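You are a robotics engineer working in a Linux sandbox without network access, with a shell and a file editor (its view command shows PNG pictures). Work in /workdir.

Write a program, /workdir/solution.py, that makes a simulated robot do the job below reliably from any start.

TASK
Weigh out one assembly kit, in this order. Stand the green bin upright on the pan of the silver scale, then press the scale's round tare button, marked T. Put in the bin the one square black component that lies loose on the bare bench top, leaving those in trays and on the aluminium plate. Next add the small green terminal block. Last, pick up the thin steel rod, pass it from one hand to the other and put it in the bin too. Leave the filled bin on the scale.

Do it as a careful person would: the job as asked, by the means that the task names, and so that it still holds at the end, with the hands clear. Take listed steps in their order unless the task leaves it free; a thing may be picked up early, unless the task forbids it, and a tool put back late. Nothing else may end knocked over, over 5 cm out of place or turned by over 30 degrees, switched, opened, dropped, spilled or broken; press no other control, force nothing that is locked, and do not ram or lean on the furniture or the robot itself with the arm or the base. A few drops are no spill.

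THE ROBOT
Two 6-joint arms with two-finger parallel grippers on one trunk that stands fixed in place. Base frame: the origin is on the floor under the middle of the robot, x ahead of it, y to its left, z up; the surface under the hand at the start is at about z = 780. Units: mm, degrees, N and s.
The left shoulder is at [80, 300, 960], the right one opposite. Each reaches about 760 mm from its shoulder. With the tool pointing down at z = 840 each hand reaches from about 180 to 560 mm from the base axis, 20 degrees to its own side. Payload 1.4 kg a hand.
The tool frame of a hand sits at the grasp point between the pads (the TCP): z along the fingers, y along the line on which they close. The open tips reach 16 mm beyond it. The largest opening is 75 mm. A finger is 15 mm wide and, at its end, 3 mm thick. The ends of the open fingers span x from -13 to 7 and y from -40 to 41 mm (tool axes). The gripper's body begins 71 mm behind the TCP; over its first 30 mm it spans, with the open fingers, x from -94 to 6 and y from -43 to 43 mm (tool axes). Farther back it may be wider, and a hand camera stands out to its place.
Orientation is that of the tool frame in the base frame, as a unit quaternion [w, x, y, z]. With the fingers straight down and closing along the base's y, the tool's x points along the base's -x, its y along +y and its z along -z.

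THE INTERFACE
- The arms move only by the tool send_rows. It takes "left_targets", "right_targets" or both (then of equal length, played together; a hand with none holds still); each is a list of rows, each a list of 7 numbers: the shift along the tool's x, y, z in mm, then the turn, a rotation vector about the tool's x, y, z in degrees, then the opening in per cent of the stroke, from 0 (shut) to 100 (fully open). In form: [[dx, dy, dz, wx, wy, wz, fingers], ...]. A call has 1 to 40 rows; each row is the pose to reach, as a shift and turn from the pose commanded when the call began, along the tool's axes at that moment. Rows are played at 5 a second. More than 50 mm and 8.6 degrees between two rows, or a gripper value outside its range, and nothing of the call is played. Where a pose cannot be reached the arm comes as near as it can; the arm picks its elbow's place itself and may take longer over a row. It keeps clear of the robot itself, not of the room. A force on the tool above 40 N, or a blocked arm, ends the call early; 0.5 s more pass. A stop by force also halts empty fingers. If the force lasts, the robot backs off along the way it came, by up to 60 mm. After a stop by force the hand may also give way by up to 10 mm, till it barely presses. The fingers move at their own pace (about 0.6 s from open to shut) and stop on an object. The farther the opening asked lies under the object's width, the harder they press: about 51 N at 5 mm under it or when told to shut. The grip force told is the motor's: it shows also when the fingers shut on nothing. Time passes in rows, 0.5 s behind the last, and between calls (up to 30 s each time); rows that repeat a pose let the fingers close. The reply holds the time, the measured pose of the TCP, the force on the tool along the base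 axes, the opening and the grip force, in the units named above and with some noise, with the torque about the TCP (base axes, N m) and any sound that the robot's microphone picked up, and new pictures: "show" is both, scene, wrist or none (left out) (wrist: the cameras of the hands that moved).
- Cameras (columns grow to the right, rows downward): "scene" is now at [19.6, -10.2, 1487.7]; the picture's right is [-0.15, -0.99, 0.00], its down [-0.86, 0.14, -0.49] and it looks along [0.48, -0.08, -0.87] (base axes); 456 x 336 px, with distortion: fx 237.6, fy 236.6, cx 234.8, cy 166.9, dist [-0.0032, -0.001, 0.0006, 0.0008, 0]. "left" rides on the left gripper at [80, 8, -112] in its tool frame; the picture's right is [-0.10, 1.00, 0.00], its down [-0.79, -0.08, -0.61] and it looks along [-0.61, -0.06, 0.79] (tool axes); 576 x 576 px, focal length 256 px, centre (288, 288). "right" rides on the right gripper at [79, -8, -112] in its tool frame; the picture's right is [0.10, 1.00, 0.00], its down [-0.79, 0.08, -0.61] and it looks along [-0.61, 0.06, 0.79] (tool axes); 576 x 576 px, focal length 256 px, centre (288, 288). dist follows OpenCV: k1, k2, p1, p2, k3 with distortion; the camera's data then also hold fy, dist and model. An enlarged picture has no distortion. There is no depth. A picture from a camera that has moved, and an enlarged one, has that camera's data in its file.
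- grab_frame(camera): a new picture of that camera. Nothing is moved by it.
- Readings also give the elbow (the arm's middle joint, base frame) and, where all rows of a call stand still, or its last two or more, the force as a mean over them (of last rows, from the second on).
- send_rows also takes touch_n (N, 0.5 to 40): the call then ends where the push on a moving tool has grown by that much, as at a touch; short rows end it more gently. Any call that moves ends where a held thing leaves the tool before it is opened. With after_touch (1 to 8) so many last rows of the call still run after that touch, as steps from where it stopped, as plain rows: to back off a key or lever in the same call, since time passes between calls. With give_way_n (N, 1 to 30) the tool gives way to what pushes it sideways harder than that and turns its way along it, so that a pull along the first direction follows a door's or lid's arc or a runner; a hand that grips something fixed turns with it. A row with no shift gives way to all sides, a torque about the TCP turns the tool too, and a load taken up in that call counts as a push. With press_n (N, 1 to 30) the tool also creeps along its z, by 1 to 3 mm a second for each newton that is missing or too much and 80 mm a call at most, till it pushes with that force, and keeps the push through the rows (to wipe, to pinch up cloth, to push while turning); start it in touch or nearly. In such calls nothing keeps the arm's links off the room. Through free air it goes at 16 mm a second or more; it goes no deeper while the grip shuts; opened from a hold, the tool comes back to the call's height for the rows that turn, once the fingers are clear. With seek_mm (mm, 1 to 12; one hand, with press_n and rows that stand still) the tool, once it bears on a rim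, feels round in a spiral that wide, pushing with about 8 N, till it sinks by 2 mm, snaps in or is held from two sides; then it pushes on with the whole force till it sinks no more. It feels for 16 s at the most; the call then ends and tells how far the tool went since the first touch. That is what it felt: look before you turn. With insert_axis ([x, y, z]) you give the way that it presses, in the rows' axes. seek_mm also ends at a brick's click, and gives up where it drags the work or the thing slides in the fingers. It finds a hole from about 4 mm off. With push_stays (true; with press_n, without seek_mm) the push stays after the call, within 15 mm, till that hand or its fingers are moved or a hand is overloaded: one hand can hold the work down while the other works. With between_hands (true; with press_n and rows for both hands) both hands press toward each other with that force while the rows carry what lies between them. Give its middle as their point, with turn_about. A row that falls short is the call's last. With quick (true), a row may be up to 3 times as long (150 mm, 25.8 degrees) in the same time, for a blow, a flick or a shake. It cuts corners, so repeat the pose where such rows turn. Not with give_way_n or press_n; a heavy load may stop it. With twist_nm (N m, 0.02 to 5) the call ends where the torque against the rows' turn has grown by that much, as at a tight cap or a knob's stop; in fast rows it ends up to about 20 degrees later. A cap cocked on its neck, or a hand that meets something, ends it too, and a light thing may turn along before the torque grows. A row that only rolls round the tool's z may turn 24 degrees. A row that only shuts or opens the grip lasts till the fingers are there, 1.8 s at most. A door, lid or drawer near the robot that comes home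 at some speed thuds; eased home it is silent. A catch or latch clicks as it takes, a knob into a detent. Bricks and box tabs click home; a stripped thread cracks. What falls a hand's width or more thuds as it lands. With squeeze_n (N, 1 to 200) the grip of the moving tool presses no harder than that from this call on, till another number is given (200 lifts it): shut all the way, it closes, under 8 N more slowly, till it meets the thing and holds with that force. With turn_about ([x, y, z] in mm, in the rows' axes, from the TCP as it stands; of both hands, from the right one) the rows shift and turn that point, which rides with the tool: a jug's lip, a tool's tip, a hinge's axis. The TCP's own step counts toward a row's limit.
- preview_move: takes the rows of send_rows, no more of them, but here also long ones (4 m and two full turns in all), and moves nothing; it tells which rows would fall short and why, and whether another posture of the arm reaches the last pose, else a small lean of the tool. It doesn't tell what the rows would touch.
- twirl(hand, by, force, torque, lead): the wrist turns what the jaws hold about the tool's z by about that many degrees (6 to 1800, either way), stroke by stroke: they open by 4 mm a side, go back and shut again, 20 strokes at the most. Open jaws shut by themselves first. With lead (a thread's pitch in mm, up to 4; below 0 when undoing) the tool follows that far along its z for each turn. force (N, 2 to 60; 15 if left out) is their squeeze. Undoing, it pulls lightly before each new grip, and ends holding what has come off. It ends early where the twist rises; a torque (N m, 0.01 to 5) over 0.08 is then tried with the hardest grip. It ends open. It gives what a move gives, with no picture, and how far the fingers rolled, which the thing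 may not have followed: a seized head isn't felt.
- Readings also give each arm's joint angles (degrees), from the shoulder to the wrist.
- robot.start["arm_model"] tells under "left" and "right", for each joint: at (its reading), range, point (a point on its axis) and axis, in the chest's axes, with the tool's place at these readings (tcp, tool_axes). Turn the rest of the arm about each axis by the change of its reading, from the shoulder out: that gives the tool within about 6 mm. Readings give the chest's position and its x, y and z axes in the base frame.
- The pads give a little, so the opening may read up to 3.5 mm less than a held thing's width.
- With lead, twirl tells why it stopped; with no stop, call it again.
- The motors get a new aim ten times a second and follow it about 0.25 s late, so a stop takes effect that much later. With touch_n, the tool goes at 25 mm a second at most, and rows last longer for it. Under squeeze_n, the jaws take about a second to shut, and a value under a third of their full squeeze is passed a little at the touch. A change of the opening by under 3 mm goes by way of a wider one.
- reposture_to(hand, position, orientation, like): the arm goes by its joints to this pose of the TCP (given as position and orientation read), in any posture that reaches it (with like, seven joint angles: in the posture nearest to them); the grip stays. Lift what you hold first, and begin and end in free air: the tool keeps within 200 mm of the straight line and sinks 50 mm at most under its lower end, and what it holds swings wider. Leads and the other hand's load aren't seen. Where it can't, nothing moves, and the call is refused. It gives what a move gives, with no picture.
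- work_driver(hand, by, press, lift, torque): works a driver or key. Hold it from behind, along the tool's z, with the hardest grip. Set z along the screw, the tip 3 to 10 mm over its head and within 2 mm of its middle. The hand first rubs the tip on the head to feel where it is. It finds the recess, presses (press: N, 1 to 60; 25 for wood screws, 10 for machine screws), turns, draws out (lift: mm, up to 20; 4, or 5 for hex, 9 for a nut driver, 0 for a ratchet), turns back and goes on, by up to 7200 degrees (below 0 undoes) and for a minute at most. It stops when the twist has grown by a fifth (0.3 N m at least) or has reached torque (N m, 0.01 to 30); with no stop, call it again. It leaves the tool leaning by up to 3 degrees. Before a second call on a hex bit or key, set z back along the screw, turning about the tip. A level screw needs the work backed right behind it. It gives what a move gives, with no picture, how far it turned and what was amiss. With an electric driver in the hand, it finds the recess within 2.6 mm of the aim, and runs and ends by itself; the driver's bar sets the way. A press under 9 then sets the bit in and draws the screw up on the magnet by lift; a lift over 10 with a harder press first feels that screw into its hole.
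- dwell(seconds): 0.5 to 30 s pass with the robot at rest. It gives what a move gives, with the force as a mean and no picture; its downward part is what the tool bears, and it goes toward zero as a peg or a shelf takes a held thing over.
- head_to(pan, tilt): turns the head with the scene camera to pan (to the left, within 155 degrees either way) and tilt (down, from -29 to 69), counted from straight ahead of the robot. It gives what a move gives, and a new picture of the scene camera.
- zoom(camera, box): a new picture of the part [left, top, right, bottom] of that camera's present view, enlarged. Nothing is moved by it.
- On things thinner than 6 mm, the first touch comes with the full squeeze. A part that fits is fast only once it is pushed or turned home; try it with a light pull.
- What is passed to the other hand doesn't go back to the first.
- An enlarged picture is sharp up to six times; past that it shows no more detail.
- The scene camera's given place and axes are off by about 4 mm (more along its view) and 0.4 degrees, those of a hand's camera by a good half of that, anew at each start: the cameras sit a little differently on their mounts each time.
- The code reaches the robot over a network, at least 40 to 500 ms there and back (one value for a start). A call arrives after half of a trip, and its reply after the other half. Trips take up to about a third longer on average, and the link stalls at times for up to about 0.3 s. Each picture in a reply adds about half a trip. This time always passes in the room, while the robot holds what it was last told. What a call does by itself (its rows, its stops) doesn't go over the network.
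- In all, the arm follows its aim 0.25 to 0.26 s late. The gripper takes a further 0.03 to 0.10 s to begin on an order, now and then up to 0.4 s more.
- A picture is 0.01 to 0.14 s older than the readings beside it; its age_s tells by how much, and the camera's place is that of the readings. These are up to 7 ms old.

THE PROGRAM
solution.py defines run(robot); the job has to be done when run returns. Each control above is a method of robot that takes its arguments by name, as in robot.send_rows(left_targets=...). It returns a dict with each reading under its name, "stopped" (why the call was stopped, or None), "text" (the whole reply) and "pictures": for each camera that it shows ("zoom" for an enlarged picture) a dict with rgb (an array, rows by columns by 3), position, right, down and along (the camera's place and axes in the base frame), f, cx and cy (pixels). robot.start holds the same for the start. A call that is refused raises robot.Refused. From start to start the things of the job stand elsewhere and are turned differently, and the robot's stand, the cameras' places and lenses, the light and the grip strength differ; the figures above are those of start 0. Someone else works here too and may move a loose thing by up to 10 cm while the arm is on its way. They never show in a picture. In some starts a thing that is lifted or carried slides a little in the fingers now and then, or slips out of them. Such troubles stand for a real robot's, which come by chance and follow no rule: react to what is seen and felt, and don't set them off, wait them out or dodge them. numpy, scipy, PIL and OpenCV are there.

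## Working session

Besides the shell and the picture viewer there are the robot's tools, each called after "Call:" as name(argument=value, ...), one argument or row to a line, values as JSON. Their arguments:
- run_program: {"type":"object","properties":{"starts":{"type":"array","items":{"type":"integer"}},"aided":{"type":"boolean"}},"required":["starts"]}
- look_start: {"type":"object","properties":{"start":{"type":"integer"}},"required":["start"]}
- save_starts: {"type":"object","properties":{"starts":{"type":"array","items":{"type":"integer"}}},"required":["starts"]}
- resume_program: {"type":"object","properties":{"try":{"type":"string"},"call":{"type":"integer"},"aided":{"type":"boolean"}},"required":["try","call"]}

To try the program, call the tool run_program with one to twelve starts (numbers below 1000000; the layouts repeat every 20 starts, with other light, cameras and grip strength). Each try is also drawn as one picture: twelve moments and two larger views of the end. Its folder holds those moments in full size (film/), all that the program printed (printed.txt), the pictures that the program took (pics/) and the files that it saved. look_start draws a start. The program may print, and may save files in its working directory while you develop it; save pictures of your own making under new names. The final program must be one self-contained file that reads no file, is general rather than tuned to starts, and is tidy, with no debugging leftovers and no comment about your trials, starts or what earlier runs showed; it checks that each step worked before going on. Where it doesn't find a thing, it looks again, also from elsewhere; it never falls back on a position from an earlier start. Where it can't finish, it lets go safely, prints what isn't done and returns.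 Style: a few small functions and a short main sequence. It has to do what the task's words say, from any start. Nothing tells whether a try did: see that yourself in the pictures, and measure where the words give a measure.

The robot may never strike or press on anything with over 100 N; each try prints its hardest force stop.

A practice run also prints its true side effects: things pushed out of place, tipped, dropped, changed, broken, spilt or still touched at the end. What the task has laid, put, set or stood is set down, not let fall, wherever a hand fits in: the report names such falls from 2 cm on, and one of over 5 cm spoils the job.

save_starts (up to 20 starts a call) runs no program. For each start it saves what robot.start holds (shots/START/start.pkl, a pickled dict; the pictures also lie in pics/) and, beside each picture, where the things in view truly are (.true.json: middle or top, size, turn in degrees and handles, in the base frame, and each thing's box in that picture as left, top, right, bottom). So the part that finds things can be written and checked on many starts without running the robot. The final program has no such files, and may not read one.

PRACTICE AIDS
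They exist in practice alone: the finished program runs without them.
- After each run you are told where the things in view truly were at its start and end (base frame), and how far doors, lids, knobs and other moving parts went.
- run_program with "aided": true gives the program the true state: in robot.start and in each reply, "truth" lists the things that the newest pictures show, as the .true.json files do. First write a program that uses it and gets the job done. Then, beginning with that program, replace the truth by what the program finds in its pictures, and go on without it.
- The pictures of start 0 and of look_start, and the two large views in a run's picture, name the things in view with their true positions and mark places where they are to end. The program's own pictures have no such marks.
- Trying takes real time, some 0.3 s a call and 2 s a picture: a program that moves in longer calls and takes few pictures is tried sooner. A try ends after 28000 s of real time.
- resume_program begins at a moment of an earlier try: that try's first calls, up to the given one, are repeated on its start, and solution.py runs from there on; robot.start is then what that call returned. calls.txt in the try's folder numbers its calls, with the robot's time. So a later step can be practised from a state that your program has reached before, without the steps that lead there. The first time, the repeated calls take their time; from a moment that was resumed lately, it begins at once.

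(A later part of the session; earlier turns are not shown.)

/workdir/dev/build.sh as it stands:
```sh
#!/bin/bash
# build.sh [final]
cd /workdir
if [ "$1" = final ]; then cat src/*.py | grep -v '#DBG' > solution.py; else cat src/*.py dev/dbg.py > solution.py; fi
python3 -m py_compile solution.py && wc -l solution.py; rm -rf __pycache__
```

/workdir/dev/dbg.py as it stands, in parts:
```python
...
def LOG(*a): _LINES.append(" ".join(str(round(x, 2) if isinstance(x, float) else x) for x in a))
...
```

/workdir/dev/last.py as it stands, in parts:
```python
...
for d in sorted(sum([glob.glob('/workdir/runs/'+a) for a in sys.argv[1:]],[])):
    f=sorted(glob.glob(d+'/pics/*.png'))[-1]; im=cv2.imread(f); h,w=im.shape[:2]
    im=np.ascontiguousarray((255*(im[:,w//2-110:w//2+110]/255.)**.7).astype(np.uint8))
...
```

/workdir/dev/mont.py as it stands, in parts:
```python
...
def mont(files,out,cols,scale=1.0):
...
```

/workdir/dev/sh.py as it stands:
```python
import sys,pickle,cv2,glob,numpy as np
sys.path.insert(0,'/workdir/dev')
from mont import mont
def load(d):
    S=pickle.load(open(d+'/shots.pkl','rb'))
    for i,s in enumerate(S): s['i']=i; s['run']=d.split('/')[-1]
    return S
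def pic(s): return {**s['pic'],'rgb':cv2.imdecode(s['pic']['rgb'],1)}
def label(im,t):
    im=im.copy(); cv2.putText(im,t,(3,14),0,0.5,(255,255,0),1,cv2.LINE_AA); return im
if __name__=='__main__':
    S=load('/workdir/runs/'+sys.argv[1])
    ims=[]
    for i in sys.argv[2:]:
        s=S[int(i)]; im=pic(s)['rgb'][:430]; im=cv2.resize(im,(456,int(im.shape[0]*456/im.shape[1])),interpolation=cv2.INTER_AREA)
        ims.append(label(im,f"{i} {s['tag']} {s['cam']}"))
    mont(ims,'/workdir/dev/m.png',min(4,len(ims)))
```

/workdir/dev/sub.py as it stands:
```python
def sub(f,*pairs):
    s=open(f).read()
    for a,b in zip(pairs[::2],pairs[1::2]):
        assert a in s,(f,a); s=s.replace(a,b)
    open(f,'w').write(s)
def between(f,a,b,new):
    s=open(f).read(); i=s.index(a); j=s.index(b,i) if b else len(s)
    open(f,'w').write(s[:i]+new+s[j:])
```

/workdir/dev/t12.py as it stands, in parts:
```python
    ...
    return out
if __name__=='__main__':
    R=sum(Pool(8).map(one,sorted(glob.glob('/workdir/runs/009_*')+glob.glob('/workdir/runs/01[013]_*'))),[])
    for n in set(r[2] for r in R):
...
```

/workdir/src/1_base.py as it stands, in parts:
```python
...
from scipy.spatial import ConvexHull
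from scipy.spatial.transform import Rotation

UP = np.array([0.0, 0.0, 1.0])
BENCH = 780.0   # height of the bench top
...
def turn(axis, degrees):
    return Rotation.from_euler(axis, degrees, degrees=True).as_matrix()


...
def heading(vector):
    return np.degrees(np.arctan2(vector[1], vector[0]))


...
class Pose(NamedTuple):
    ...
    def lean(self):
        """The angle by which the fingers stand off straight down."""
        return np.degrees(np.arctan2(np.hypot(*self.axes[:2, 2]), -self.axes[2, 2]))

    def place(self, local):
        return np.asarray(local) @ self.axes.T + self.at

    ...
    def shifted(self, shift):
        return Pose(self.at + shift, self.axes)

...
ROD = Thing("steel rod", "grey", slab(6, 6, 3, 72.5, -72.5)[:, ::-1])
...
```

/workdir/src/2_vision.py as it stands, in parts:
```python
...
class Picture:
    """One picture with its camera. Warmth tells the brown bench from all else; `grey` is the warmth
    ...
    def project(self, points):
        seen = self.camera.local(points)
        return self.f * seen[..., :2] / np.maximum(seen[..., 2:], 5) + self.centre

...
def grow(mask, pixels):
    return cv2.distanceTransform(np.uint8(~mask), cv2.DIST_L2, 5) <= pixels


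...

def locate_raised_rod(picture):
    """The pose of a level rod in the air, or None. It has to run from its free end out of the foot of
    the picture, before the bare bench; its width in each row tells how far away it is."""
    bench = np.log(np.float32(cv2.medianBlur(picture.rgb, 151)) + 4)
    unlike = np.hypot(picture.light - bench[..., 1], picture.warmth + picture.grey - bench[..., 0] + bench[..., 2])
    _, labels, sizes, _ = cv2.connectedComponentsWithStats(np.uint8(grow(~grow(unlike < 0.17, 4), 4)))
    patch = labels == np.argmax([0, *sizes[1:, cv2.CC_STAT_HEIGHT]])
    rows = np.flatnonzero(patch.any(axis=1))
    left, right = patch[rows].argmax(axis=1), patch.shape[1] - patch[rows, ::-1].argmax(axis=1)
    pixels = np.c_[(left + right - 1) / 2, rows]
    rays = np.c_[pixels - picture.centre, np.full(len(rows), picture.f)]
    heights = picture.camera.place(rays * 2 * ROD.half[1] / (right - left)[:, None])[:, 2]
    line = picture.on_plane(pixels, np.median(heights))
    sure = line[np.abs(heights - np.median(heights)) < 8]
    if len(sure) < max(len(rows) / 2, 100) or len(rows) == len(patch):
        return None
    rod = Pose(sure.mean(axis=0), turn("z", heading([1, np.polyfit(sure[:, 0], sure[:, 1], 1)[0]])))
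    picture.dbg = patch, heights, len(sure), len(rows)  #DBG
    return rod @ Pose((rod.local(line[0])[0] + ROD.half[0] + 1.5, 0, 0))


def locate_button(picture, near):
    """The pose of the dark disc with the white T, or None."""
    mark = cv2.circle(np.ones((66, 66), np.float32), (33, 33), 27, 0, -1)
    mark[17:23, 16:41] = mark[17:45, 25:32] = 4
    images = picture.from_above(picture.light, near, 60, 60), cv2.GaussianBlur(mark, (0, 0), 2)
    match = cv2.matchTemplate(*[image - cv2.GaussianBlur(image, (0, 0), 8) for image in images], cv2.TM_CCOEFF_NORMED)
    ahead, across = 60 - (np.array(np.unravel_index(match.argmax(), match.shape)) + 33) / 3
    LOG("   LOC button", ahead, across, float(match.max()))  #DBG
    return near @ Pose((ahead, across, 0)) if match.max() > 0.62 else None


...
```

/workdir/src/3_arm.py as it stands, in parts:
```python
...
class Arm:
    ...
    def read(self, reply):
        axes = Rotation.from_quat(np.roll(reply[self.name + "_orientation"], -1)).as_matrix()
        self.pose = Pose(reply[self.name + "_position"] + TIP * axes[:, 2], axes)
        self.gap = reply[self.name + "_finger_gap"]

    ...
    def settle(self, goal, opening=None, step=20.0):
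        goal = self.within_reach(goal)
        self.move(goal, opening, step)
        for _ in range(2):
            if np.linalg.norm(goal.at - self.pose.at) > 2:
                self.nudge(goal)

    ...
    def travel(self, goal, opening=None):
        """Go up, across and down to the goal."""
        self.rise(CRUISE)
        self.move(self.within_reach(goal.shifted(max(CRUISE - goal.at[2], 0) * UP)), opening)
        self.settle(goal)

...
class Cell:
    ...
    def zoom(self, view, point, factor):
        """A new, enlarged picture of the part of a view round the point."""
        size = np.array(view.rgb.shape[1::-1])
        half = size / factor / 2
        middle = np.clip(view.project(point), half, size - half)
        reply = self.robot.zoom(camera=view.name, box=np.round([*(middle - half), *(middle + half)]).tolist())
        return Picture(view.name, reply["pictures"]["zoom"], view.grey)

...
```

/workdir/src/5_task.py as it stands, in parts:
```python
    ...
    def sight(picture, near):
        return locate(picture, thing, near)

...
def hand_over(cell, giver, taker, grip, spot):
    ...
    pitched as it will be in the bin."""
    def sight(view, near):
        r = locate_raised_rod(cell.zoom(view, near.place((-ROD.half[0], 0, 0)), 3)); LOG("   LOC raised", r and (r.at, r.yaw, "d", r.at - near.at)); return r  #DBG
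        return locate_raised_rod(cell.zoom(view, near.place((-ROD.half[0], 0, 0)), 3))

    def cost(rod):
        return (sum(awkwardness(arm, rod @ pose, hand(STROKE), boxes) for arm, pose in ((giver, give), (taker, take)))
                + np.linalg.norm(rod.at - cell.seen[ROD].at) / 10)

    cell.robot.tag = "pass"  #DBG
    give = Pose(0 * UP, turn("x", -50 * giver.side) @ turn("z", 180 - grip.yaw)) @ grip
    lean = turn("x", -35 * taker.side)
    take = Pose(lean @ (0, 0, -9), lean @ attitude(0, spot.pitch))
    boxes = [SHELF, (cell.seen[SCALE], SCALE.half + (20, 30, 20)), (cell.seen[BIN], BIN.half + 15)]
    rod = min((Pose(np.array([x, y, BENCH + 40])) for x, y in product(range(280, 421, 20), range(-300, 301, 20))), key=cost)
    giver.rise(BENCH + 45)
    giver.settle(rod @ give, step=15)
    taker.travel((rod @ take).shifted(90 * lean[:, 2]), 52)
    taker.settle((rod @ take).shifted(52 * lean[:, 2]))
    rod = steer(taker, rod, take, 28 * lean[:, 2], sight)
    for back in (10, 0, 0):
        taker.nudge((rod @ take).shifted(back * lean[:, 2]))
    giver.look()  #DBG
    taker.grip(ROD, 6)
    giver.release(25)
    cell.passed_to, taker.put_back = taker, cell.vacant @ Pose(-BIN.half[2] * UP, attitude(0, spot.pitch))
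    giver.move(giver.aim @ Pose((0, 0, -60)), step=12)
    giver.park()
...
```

View /workdir/dev/m.png

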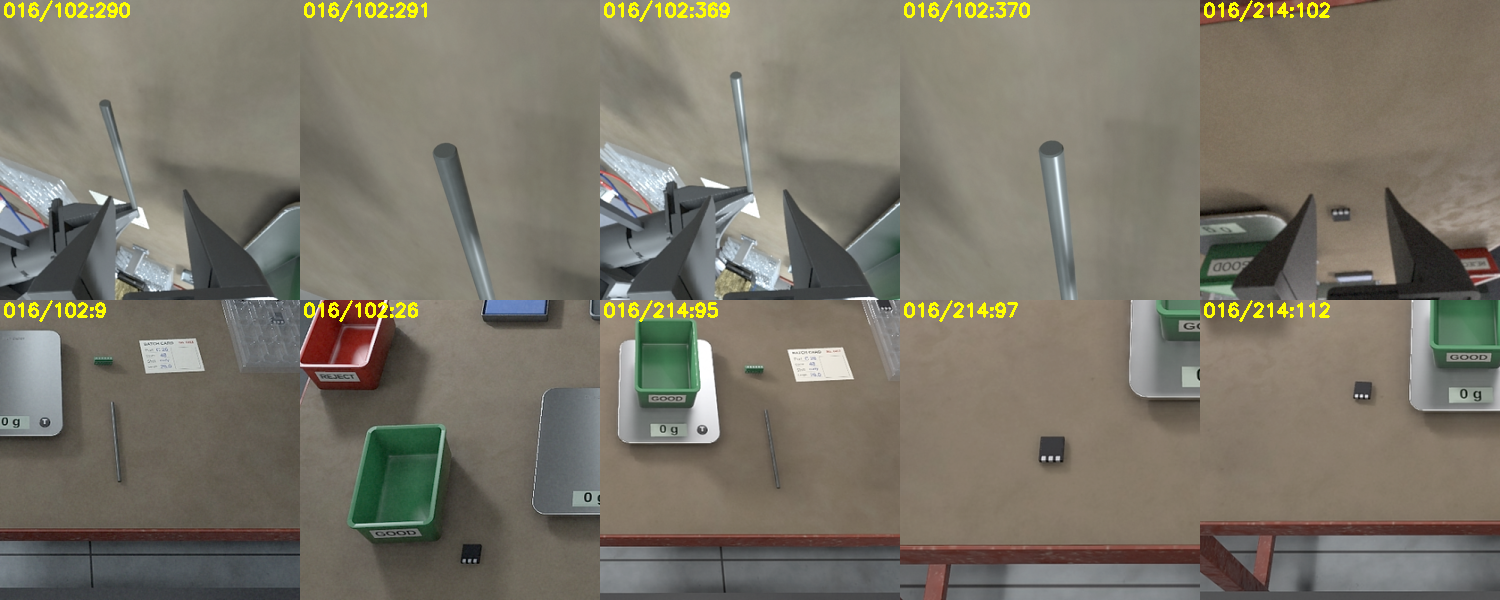

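```bash
cd /workdir/dev && cat ../runs/016_start102/pics/291_zoom.json | tr -d ' \n' | cut -c1-400; echo; cat > t13.py <<'E'
from ev import *
import json
def loadpic(f):
    j=json.load(open(f.replace('.png','.json'))); j=j.get('camera',j) if isinstance(j.get('camera'),dict) else j
    j['rgb']=cv2.imread(f)[...,::-1].copy(); return Picture('left',j,0)
if __name__=='__main__':
    import matplotlib; matplotlib.use('Agg'); import matplotlib.pyplot as plt
E
python3 - <<'E'
import os; os.chdir('/workdir/dev')
import sys; sys.path.insert(0,'.')
from t13 import *
for i in (288,291,364,367,370):
    p=loadpic('/workdir/runs/016_start102/pics/%d_zoom.png'%i); r=locate_raised_rod(p); patch,h,a,b=p.dbg
    print(i,r.at,round(r.yaw,1),'cam',p.camera.at,h[20::30],a,b)
    bench = np.log(np.float32(cv2.medianBlur(p.rgb, 151)) + 4)
    u = np.hypot(p.light - bench[..., 1], p.warmth - bench[..., 0] + bench[..., 2])
    if i in (291,370):
      for row in (350,480):
        c=np.flatnonzero(patch[row]); print('  ',len(c),' '.join('%d'%v for v in p.rgb[row,c[0]-4:c[-1]+5,1]))
E
```

```text
{"position":[281.2,-89.4,925.5],"right":[0.0876,0.8517,-0.5166],"down":[0.4769,0.4195,0.7723],"along":[0.8746,-0.3141,-0.3694],"f":769.5,"cx":459.0,"cy":741.0,"age_s":0.046}

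288 [ 406.1 -157.9  860.8] -0.4 cam [296.  -83.4 919.8] [857.5 862.4 862.3 862.1 860.8 860.6 860.4 860.1 861.1 859.4 859.  857.1] 338 352
291 [ 406.7 -161.5  860. ] -0.8 cam [281.2 -89.4 925.5] [861.2 862.2 861.8 860.  859.6 860.7 858.6 858.  857.3 856.5] 291 302
   47 104 103 103 99 76 70 74 75 76 73 72 74 76 76 77 81 84 85 85 84 81 78 74 72 69 68 68 67 66 64 61 57 56 55 55 53 51 50 49 47 46 45 41 40 39 40 40 41 47 63 94 103 102 102 101
   37 97 98 100 97 73 70 78 81 83 86 89 93 97 100 104 105 105 102 99 97 98 99 103 107 118 134 151 159 153 139 121 108 99 93 89 87 84 84 83 83 83 87 96 99 98
364 [ 408.5 -157.4  860.6] -0.3 cam [295.5 -82.  918.7] [858.7 861.7 861.5 860.2 861.1 860.9 860.6 860.4 858.7 858.4] 289 303
367 [ 410.  -162.8  859.1] -1.2 cam [283.9 -89.8 926.2] [860.7 861.7 860.  859.6 859.1 858.6 858.  855.5 854.6 853.7] 289 300
370 [ 412.  -168.2  854.7] -2.1 cam [286.9 -96.5 939.1] [858.  855.5 856.5 855.6 854.7 853.6 854.7 853.5 854.7 850.8] 296 307
   45 104 104 105 103 90 76 77 78 80 83 86 88 90 94 97 100 102 105 107 108 109 111 112 110 110 111 114 119 129 144 169 206 242 255 252 219 180 149 132 120 113 108 104 102 100 97 95 96 95 98 104 103 102
   37 106 105 106 103 82 75 75 76 77 77 77 78 81 83 87 89 90 90 88 86 85 82 82 84 90 98 109 123 133 132 121 108 97 91 86 86 84 83 83 84 86 98 108 106 106
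```

```bash
cd /workdir && cp solution.py dev/final_v1.py && sed -n '250,276p' runs/016_start102/calls.txt | tr '\n' ';'; cat > solution.py <<'E'
def run(robot):
    print({k: v for k, v in robot.start.items() if k.startswith(("left", "right"))})
    print([t for t in robot.start["truth"] if t["name"] == "steel rod"])
    robot.grab_frame(camera="right"); robot.grab_frame(camera="left")
E
```

```text
250 227.1 s send_rows;251 227.9 s send_rows;252 228.7 s send_rows;253 229.7 s send_rows;254 230.7 s send_rows;255 231.6 s send_rows;256 231.7 s grab_frame;257 231.8 s zoom;258 233.0 s send_rows;259 233.1 s grab_frame;260 233.3 s zoom;261 234.3 s send_rows;262 235.3 s send_rows;263 236.5 s send_rows;264 237.3 s send_rows;265 238.9 s send_rows;266 240.2 s send_rows;267 241.6 s send_rows;268 242.6 s send_rows;269 247.4 s send_rows;270 249.2 s send_rows;271 250.0 s send_rows;272 250.8 s send_rows;273 253.1 s send_rows;274 254.7 s send_rows;275 255.8 s send_rows;276 256.6 s send_rows;
```

Call:
resume_program(
  try="016_start102",
  call=265,
  aided=true,
)

```text
start 102: the program ran to its end; ended at 239 s after 2 calls; force stops 0; side effects: steel rod is still touched; picture: runs/017_start102/film.png
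truly, at the start (base frame, mm): good bin middle [500.0, 250.0, 810.0], turned -90.0 degrees; parts scale pan top [538.0, 50.0, 798.0], turned -90.0 degrees; parts scale tare button middle [434.0, -5.0, 799.0], slid to -0.0 (shut 0.0, open 2.0); finished component middle [360.0, 210.0, 783.0], turned -90.0 degrees; terminal block middle [570.0, -110.0, 787.0], turned -90.0 degrees; steel rod middle [410.0, -120.0, 783.0], turned -90.0 degrees; batch card middle [585.0, -235.0, 780.0], turned -87.0 degrees; finished component middle [708.0, -375.0, 807.0], turned -89.0 degrees; upper front blister tray middle [687.0, -441.0, 805.0], turned -90.0 degrees; blister tray middle [687.0, -441.0, 788.0], turned -90.0 degrees; finished component middle [751.0, -375.0, 807.0], turned -90.0 degrees; finished component middle [751.0, -408.0, 807.0], turned -89.0 degrees; parts scale middle [520.0, 50.0, 789.0], turned -90.0 degrees; hex key middle [575.0, -640.0, 782.0], turned -75.0 degrees; finished component middle [794.0, -374.0, 807.0], turned -90.0 degrees; finished component middle [794.0, -407.0, 807.0], turned -89.0 degrees
truly, at the end (base frame, mm): good bin middle [548.0, 54.0, 828.0], turned -88.0 degrees; parts scale pan top [538.0, 50.0, 798.0], turned -90.0 degrees; parts scale tare button middle [434.0, -5.0, 799.0], slid to -0.0 (shut 0.0, open 2.0); terminal block middle [587.0, 66.0, 809.0], turned -83.0 degrees; steel rod middle [415.0, -158.0, 824.0], turned -99.0 degrees; batch card middle [585.0, -235.0, 780.0], turned -87.0 degrees; parts scale middle [520.0, 50.0, 789.0], turned -90.0 degrees; finished component middle [665.0, -441.0, 790.0], turned -89.0 degrees; upper front blister tray middle [687.0, -441.0, 805.0], turned -90.0 degrees; blister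 tray middle [687.0, -441.0, 788.0], turned -90.0 degrees; first near bristle tuft middle [814.0, -206.0, 895.0], turned to 0.0 degrees (shut 0.0, open 50.0); second near bristle tuft middle [814.0, -238.0, 895.0], turned to -0.0 degrees (shut 0.0, open 50.0); first near bristle tips middle [814.0, -206.0, 927.0], slid to -0.0 (shut 0.0, open 28.0); second near bristle tips middle [814.0, -238.0, 927.0], slid to -0.0 (shut 0.0, open 28.0); raw component middle [818.0, -67.0, 787.0], turned -83.0 degrees; first left bristle tuft middle [833.0, -181.0, 896.0], turned to 0.0 degrees (shut 0.0, open 50.0)
truly, parts that move: parts scale tare button slides from 0 (shut) to 2 (open) mm: -0 at the start, -0 to 2 on the way, -0 at the end; second near bristle tuft turns from 0 (shut) to 50 (open) degrees: -0 at the start, -0 to -0 on the way, -0 at the end; second near bristle tips slides from 0 (shut) to 28 (open) mm: -0 at the start, -0 to -0 on the way, -0 at the end; first near bristle tips slides from 0 (shut) to 28 (open) mm: -0 at the start, -0 to -0 on the way, -0 at the end; first near bristle tuft turns from 0 (shut) to 50 (open) degrees: 0 at the start, 0 to 0 on the way, 0 at the end; first left bristle tips slides from 0 (shut) to 28 (open) mm: -0 at the start, -0 to -0 on the way, -0 at the end; first left bristle tuft turns from 0 (shut) to 50 (open) degrees: 0 at the start, 0 to 0 on the way, 0 at the end
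{'left_position': [400.9, -158.6, 864.4], 'left_orientation': [0.207, -0.059, 0.932, -0.293], 'left_force': [-2.6, 4.7, 0.3], 'left_mean force': [-2.09, 2.56, 0.85], 'left_ft_torque': [-0.01, -0.04, 0.02], 'left_finger_gap': 0.0, 'left_grip_force': 28.5, 'left_joint angles': [49.3, 41.6, 0.0, 85.3, 11.1, 88.7, 57.0], 'left_elbow': [187.0, 151.9, 1156.9], 'right_position': [462.9, -170.8, 826.6], 'right_orientation': [0.001, -0.003, 0.906, 0.423], 'right_force': [1.5, 0.0, -0.4], 'right_mean force': [1.54, -0.03, -0.17], 'right_ft_torque': [-0.06, 0.0, 0.0], 'right_finger_gap': 4.7, 'right_grip_force': 52.3, 'right_joint angles': [0.2, 50.8, 0.0, 81.3, 47.7, 39.9, 0.1], 'right_elbow': [285.2, -299.0, 1127.1], "left joints allow a turn about the tool's z of": [180.0, -60.0]}
[{'name': 'steel rod', 'centre': [415.0, -158.0, 824.0], 'size': [6.0, 145.0, 6.0], 'yaw': -99.0, 'tilt': 53, 'foot_top_z': [815.0, 833.0]}]
```

```bash
cd /workdir && cp dev/final_v1.py solution.py; ls runs | tail -2; ls runs/017*/pics | tail -8
```

```text
016_start436
017_start102
299_right.json
299_right.png
300_left.json
300_left.png
```

```bash
cd /workdir && python3 - <<'E'
import cv2,numpy as np
a=[cv2.imread('runs/017_start102/pics/'+f) for f in('299_right.png','300_left.png')]
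a=[cv2.resize((255*(i[60:360,138:438]/255.)**.7).astype(np.uint8),None,fx=1.7,fy=1.7,interpolation=cv2.INTER_CUBIC) for i in a]
cv2.imwrite('dev/m.png',np.hstack(a))
E
grep -h 'LOC raised' runs/009*/log.txt runs/01[0-4]*/log.txt | sed -E 's/array\(//g; s/np.float64\(//g; s/[]()\x27,[]//g' | awk '{printf "%.0f/%.0f/%.0f ", $8,$9,$10} END{print ""}' | tr ' ' '\n' | awk -F/ '($1*$1+$2*$2+$3*$3)>100' | tr '\n' ' '
```

```text
-2/-11/9 -1/-21/19 -9/-10/1 -7/-10/11 -2/-10/5 -13/-0/35 -8/1/37 -2/-4/33 -11/3/-1 3/-1/19 -6/-19/21 10/-2/-10 -3/-10/10 -11/2/-2 5/-7/9 -9/-10/4 3/-11/15 4/-6/14 -10/2/-0 8/-0/-8 4/-11/15 7/6/-17 
```

View /workdir/dev/m.png

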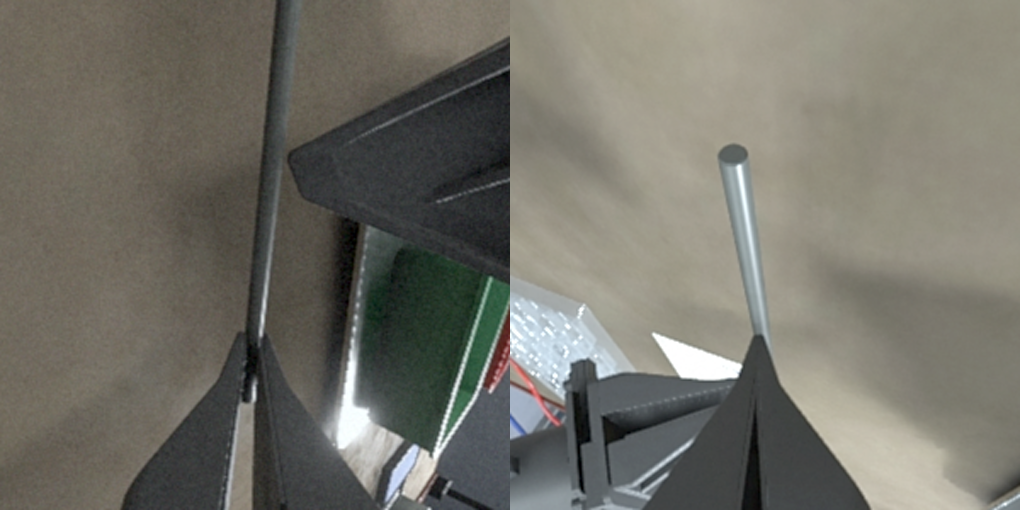

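```bash
cd /workdir/dev && python3 - <<'E'
from sub import *
s=open('../src/2_vision.py').read(); i=s.index('def locate_raised_rod'); j=s.index('def locate_button')
open('old_rod.py','w').write(s[i:j].replace('locate_raised_rod','old_rod'))
between('../src/2_vision.py','def locate_raised_rod','def locate_button','''def locate_raised_rod(picture):
    """The pose of a nearly level rod in the air, or None. It has to run from its free end out of the
    foot of the picture, before the bare bench; its width in each row tells how far away it is there."""
    bench = np.log(np.float32(cv2.medianBlur(picture.rgb, 151)) + 4)
    unlike = np.hypot(picture.light - bench[..., 1], picture.warmth + picture.grey - bench[..., 0] + bench[..., 2])
    _, labels, sizes, _ = cv2.connectedComponentsWithStats(np.uint8(grow(~grow(unlike < 0.17, 4), 4)))
    patch = labels == np.argmax([0, *sizes[1:, cv2.CC_STAT_HEIGHT]])
    rows = np.flatnonzero(patch.any(axis=1))
    picture.dbg = patch  #DBG
    if not 100 < len(rows) < len(patch):
        return None
    edges = np.array([patch[rows].argmax(axis=1), patch.shape[1] - patch[rows, ::-1].argmax(axis=1)]) - 0.5
    left, right = lines = np.array([np.polyval(siegelslopes(edge, rows), rows) for edge in edges])
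    picture.straight = (np.abs(edges - lines) < 3).all(axis=0).mean()  #DBG
    if (np.abs(edges - lines) < 3).all(axis=0).mean() < 0.5 or min(right - left) < 10:
        return None
    rays = np.c_[np.c_[(left + right) / 2, rows] - picture.centre, np.full(len(rows), picture.f)]
    across = np.cross(rays[0], rays[-1])
    width = 2 * ROD.half[1] * np.linalg.norm(across) / abs(across[0])  # along a row
    line = picture.camera.place(rays * width / (right - left)[:, None])
    along = (line[-1] - line[0]) / np.linalg.norm(line[-1] - line[0])
    picture.line = line[0], along  #DBG
    return Pose(line[0] + (ROD.half[0] + 1.5) * along, turn("z", heading(along)))


''')
sub('../src/1_base.py','from scipy.spatial.transform import Rotation\n','from scipy.spatial.transform import Rotation\nfrom scipy.stats import siegelslopes\n')
E
cat > t14.py <<'E'
from t13 import *
exec(open('old_rod.py').read())
def passes(d):
    F=sorted(glob.glob(d+'/pics/*.png')); out=[]
    for a,b in zip(F,F[1:]):
        if b.endswith('zoom.png') and a.endswith('left.png') and int(b.split('/')[-1][:3])==int(a.split('/')[-1][:3])+1:
            j=json.load(open(b.replace('.png','.json')))
            if abs(j['f']-768)<15: out.append((a,b))
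    return out
RUNS=sorted(glob.glob('/workdir/runs/009_*')+glob.glob('/workdir/runs/01[013456]_*'))
if __name__=='__main__':
  for d in RUNS:
    o=[]; prev=None
    for a,b in passes(d):
        p=loadpic(b); r0=old_rod(p); r=locate_raised_rod(p)
        if r is None or r0 is None: o.append('%s None %s %s'%(b[-12:-9],r0 is None,r is None)); continue
        o.append('%s sl%+.0f dz%+.0f dy%+.0f s%.1f%s'%(b[-12:-9],np.degrees(np.arcsin(p.line[1][2])),(r.at-r0.at)[2],(r.at-r0.at)[1],p.straight,'' if prev is None else ' [%.0f/%.0f]'%(np.linalg.norm(r.at-prev[1].at),np.linalg.norm(r0.at-prev[0].at)))); prev=r0,r
    if o: print(d[-12:].split('/')[-1].replace('_start','/'),'|'.join(o[:4]))
E
python3 t14.py
```

```text
009/11 417 sl+1 dz-4 dy-4 s1.0|420 sl+3 dz+2 dy+2 s1.0 [4/5]|423 sl+3 dz+2 dy+1 s1.0 [1/1]
009/12 309 sl+3 dz+1 dy+1 s1.0|312 sl+7 dz+6 dy+5 s1.0 [2/4]
009/14 253 sl+2 dz-1 dy-1 s1.0|256 sl+0 dz-1 dy-1 s0.9 [3/2]
009/15 349 sl-1 dz-2 dy-2 s1.0|352 sl+2 dz+2 dy+1 s1.0 [3/2]
009/17 241 sl+2 dz+2 dy+1 s1.0|244 sl+1 dz+0 dy+0 s1.0 [2/3]
009/18 288 sl-2 dz-2 dy-2 s0.9|291 sl-2 dz-3 dy-2 s0.9 [2/3]
009/19 272 sl+0 dz-1 dy-0 s1.0|275 sl+2 dz+0 dy+0 s1.0 [2/1]
009/2 240 sl-4 dz-7 dy-9 s0.9|244 sl-6 dz-7 dy-7 s1.0 [3/5]|247 sl-4 dz-4 dy-4 s1.0 [1/4]|312 sl-5 dz-8 dy-11 s0.9 [7/12]
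010/20 231 sl-3 dz-3 dy-2 s1.0|234 sl-4 dz-5 dy-4 s1.0 [1/3]
010/21 232 sl-2 dz-5 dy-5 s1.0|235 sl-0 dz-1 dy-1 s1.0 [1/4]
010/23 268 sl-0 dz-2 dy-2 s1.0|271 sl+6 dz+4 dy+3 s1.0 [4/5]|275 sl+3 dz+2 dy+2 s1.0 [1/1]
010/24 238 sl-2 dz-2 dy-1 s1.0|241 sl-1 dz-2 dy-2 s1.0 [7/7]|244 sl-1 dz-2 dy-2 s1.0 [2/2]
010/25 259 sl-3 dz-4 dy-4 s1.0|262 sl+0 dz-1 dy-1 s1.0 [4/1]
010/26 253 sl-2 dz-2 dy-1 s1.0|256 sl-0 dz-1 dy-1 s1.0 [4/3]
010/27 274 sl+0 dz-1 dy-1 s1.0|277 sl-2 dz-2 dy-1 s0.9 [3/4]
010/28 380 sl-1 dz-3 dy-2 s1.0
010/30 239 sl+1 dz-0 dy-0 s1.0|242 sl+1 dz+0 dy+0 s0.9 [1/1]
010/36 313 sl+2 dz+0 dy+0 s1.0|316 sl+4 dz+3 dy+2 s1.0 [2/2]
010/45 226 sl-3 dz-4 dy-4 s1.0|229 sl+3 dz+2 dy+2 s1.0 [6/2]
010/65 233 sl-2 dz-4 dy-3 s1.0|236 sl+2 dz+1 dy+1 s1.0 [5/2]
011/20 304 sl-3 dz-4 dy-3 s1.0|307 sl-4 dz-5 dy-4 s1.0 [1/1]|363 sl-3 dz-3 dy-3 s1.0 [1/2]|366 sl-2 dz-3 dy-2 s1.0 [3/2]
011/24 292 sl-4 dz-4 dy-3 s1.0|295 sl-2 dz-2 dy-2 s1.0 [8/6]|298 sl-2 dz-3 dy-2 s1.0 [1/1]
011/26 243 sl-0 dz-0 dy-0 s1.0|246 sl-2 dz-3 dy-3 s1.0 [2/4]
013/20 342 sl+0 dz-1 dy-1 s1.0|345 sl-5 dz-5 dy-4 s1.0 [3/3]
013/45 330 sl-3 dz-5 dy-5 s1.0|333 sl+1 dz+0 dy+0 s1.0 [4/4]
013/9 288 sl-3 dz-3 dy-2 s1.0|291 sl-0 dz-1 dy-1 s1.0 [8/5]|294 sl-0 dz-1 dy-1 s1.0 [1/1]
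014/26 303 sl-1 dz-1 dy-1 s1.0|306 sl-1 dz-2 dy-1 s1.0 [2/3]
014/28 354 sl+1 dz-0 dy-0 s1.0|357 sl-4 dz-5 dy-4 s0.9 [6/1]|413 sl-0 dz-1 dy-1 s1.0 [36/38]
015/100 236 sl-0 dz-1 dy-1 s1.0
016/102 288 sl-4 dz-7 dy-9 s0.9|291 sl-7 dz-9 dy-9 s1.0 [5/4]|364 sl-4 dz-8 dy-10 s0.9 [5/5]|367 sl-7 dz-8 dy-9 s0.9 [5/6]
016/103 264 sl-1 dz-3 dy-3 s1.0|267 sl+7 dz+6 dy+5 s1.0 [7/6]|270 sl+7 dz+6 dy+5 s1.0 [2/2]
016/105 245 sl-2 dz-4 dy-4 s1.0|248 sl+2 dz+1 dy+1 s1.0 [4/3]
016/106 251 sl-2 dz-2 dy-2 s1.0|254 sl-2 dz-2 dy-2 s1.0 [3/3]
016/107 248 sl-1 dz-2 dy-2 s0.9|251 sl+0 dz-0 dy-0 s0.9 [4/2]
016/108 259 sl-3 dz-4 dy-3 s1.0|263 sl-2 dz-3 dy-2 s0.9 [3/2]
016/109 245 sl-6 dz-5 dy-3 s1.0|248 sl+1 dz+1 dy+0 s1.0 [10/4]
016/110 253 sl-1 dz-2 dy-1 s1.0|256 sl-0 dz-2 dy-2 s0.9 [2/3]
016/116 252 sl-2 dz-3 dy-3 s1.0|255 sl+3 dz+2 dy+2 s1.0 [6/2]
016/214 263 sl-1 dz-3 dy-3 s1.0|266 sl+0 dz-1 dy-0 s0.9 [2/2]
016/325 244 sl-4 dz-6 dy-5 s1.0|247 sl-1 dz-2 dy-1 s1.0 [4/2]
016/436 279 sl+3 dz+2 dy+1 s1.0
```

```bash
cd /workdir/dev && cat > t15.py <<'E'
from t14 import *
ims=[]
for r in sys.argv[1:]:
    d='/workdir/runs/'+r.replace('/','_start'); S=load(d)
    s=[s for s in S if s['tag']=='pass' and s['cam']=='right'][0]
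    im=(255*(pic(s)['rgb'][70:290,205:375]/255.)**.6).astype(np.uint8)
    ims.append(label(cv2.resize(im,None,fx=1.4,fy=1.4,interpolation=cv2.INTER_CUBIC),r))
mont(ims,'/workdir/dev/m.png',6)
E
python3 t15.py 009/12 010/23 010/36 009/11 010/45 010/30 009/2 010/20 013/20 014/28 011/20 010/26
```

```text
(no output)
```

View /workdir/dev/m.png

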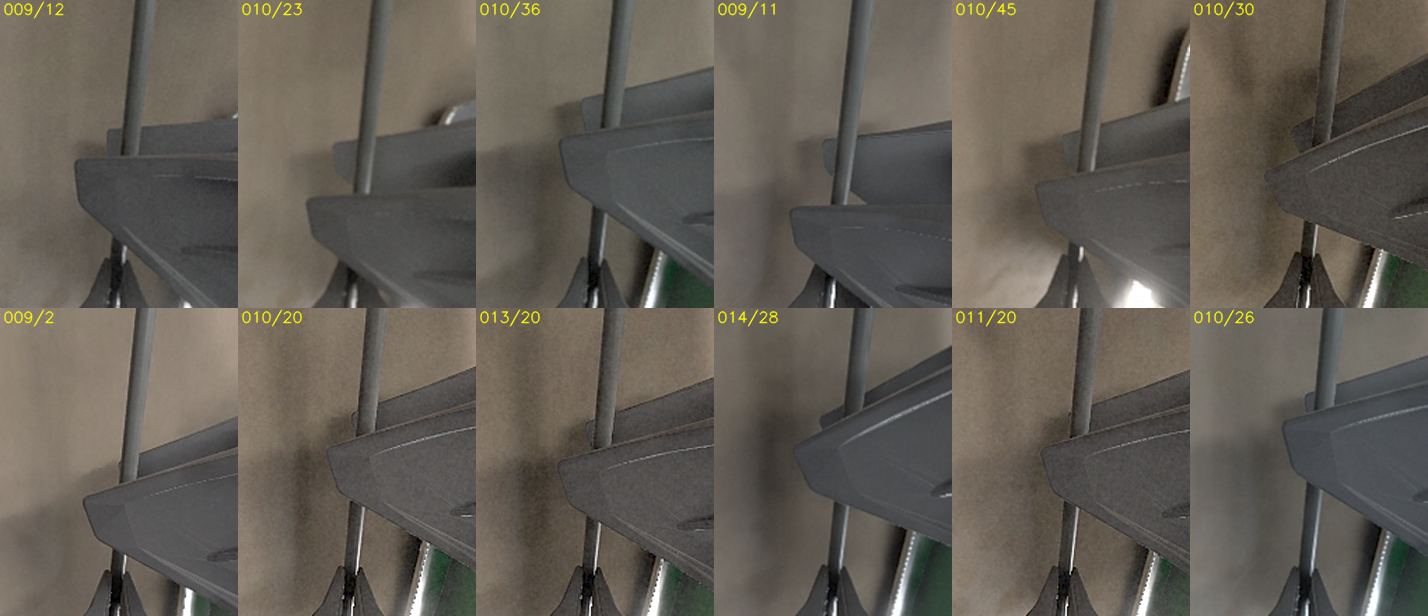

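```bash
cd /workdir/dev && cat > t16.py <<'E'
from t14 import *
R=[]
for d in RUNS:
    for k,(a,b) in enumerate(passes(d)[:2]):
        p=loadpic(b); r=locate_raised_rod(p); rows=np.flatnonzero(p.dbg.any(axis=1)); e,al=p.line
        R.append([k,rows[0],np.flatnonzero(p.dbg[rows[5]]).mean(),*[p.project(e+t*al)[1]-rows[0] for t in(12,16,20,72,105)]])
R=np.array(R)
for k in(0,1): print(k,np.percentile(R[R[:,0]==k][:,1:],[0,5,50,95,100],axis=0).T.round())
E
python3 t16.py
```

```text
0 [[114. 125. 236. 308. 314.]
 [ 66. 135. 246. 340. 388.]
 [ 78.  79.  96. 112. 117.]
 [102. 103. 124. 144. 150.]
 [124. 126. 151. 174. 180.]
 [312. 340. 398. 447. 453.]
 [379. 418. 496. 554. 562.]]
1 [[254. 260. 275. 294. 298.]
 [274. 277. 286. 296. 300.]
 [ 79.  80.  96. 102. 104.]
 [101. 103. 124. 131. 134.]
 [122. 124. 150. 159. 162.]
 [298. 309. 396. 425. 432.]
 [361. 377. 491. 537. 546.]]
```

```bash
cd /workdir/dev && cat > t16.py <<'E'
from t14 import *
R=[]
for d in RUNS:
    for k,(a,b) in enumerate(passes(d)[:1]):
        p=loadpic(b); r=locate_raised_rod(p); rows=np.flatnonzero(p.dbg.any(axis=1)); e,al=p.line
        R.append((int(rows[0]),int(np.flatnonzero(p.dbg[rows[5]]).mean()),int(loadpic(a).project(e)[1]),d.split('start')[-1]))
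print(*sorted(R))
E
python3 t16.py | tr -d "',"
```

```text
(114 309 37 26) (120 324 39 26) (125 288 41 20) (139 204 45 214) (144 210 47 36) (150 284 49 20) (161 192 52 14) (165 278 54 28) (168 331 55 26) (182 246 60 110) (190 298 62 106) (191 303 63 20) (194 294 64 17) (195 278 64 28) (206 281 68 100) (221 191 73 25) (223 305 73 108) (224 66 74 102) (236 135 78 23) (236 199 78 15) (236 257 78 30) (240 231 80 116) (241 387 80 109) (244 79 81 2) (244 194 80 105) (254 189 84 325) (257 152 85 11) (257 277 95 436) (259 266 85 19) (264 231 87 18) (275 140 91 12) (278 388 92 9) (284 183 93 45) (285 137 94 103) (287 339 95 24) (294 339 97 24) (299 209 99 65) (306 194 101 45) (308 255 102 27) (310 194 103 21) (314 234 104 107)
```

```bash
cd /workdir/dev && python3 - <<'E'
from sub import *
sub('../src/2_vision.py',
'''def locate_raised_rod(picture):
    """The pose of a nearly level rod in the air, or None. It has to run from its free end out of the
    foot of the picture, before the bare bench; its width in each row tells how far away it is there."""
''','''def locate_raised_rod(picture, near):
    """The pose of a nearly level rod in the air, or None. Its free half has to run down the picture,
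    before the bare bench; its width in each row tells how far away it is there."""
''',
'''    _, labels, sizes, _ =''','''    unlike[int(picture.project(near.place((8, 0, 0)))[1]):] = 0  # the hand that holds it
    _, labels, sizes, _ =''',
'if not 100 < len(rows) < len(patch):','if len(rows) < 100 or rows[0] == 0:')
between('../src/5_task.py','    def sight(view, near):','    def cost(rod):','''    def sight(view, near):
        for from_end in (0, 22):
            old = near  #DBG
            near = near and locate_raised_rod(cell.zoom(view, near.place((from_end - ROD.half[0], 0, 0)), 3), near)
            LOG("   LOC raised", near and (near.at, round(near.yaw, 1), "d", near.at - old.at))  #DBG
        return near

''')
sub('../src/5_task.py','''    taker.travel((rod @ take).shifted(90 * lean[:, 2]), 52)
    taker.settle((rod @ take).shifted(52 * lean[:, 2]))
''','''    taker.travel((rod @ take).shifted(lean @ (-12, 0, 90)), 52)
    taker.settle((rod @ take).shifted(lean @ (-12, 0, 52)))
''')
sub('../src/2_vision.py','''    picture.line = line[0], along  #DBG
''','''    picture.line = line[0], along; LOG("   SLOPE", float(np.degrees(along[2])), rows[0], rows[-1], float(picture.straight))  #DBG
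''')
E
cd .. && dev/build.sh
```

```text
839 solution.py
```

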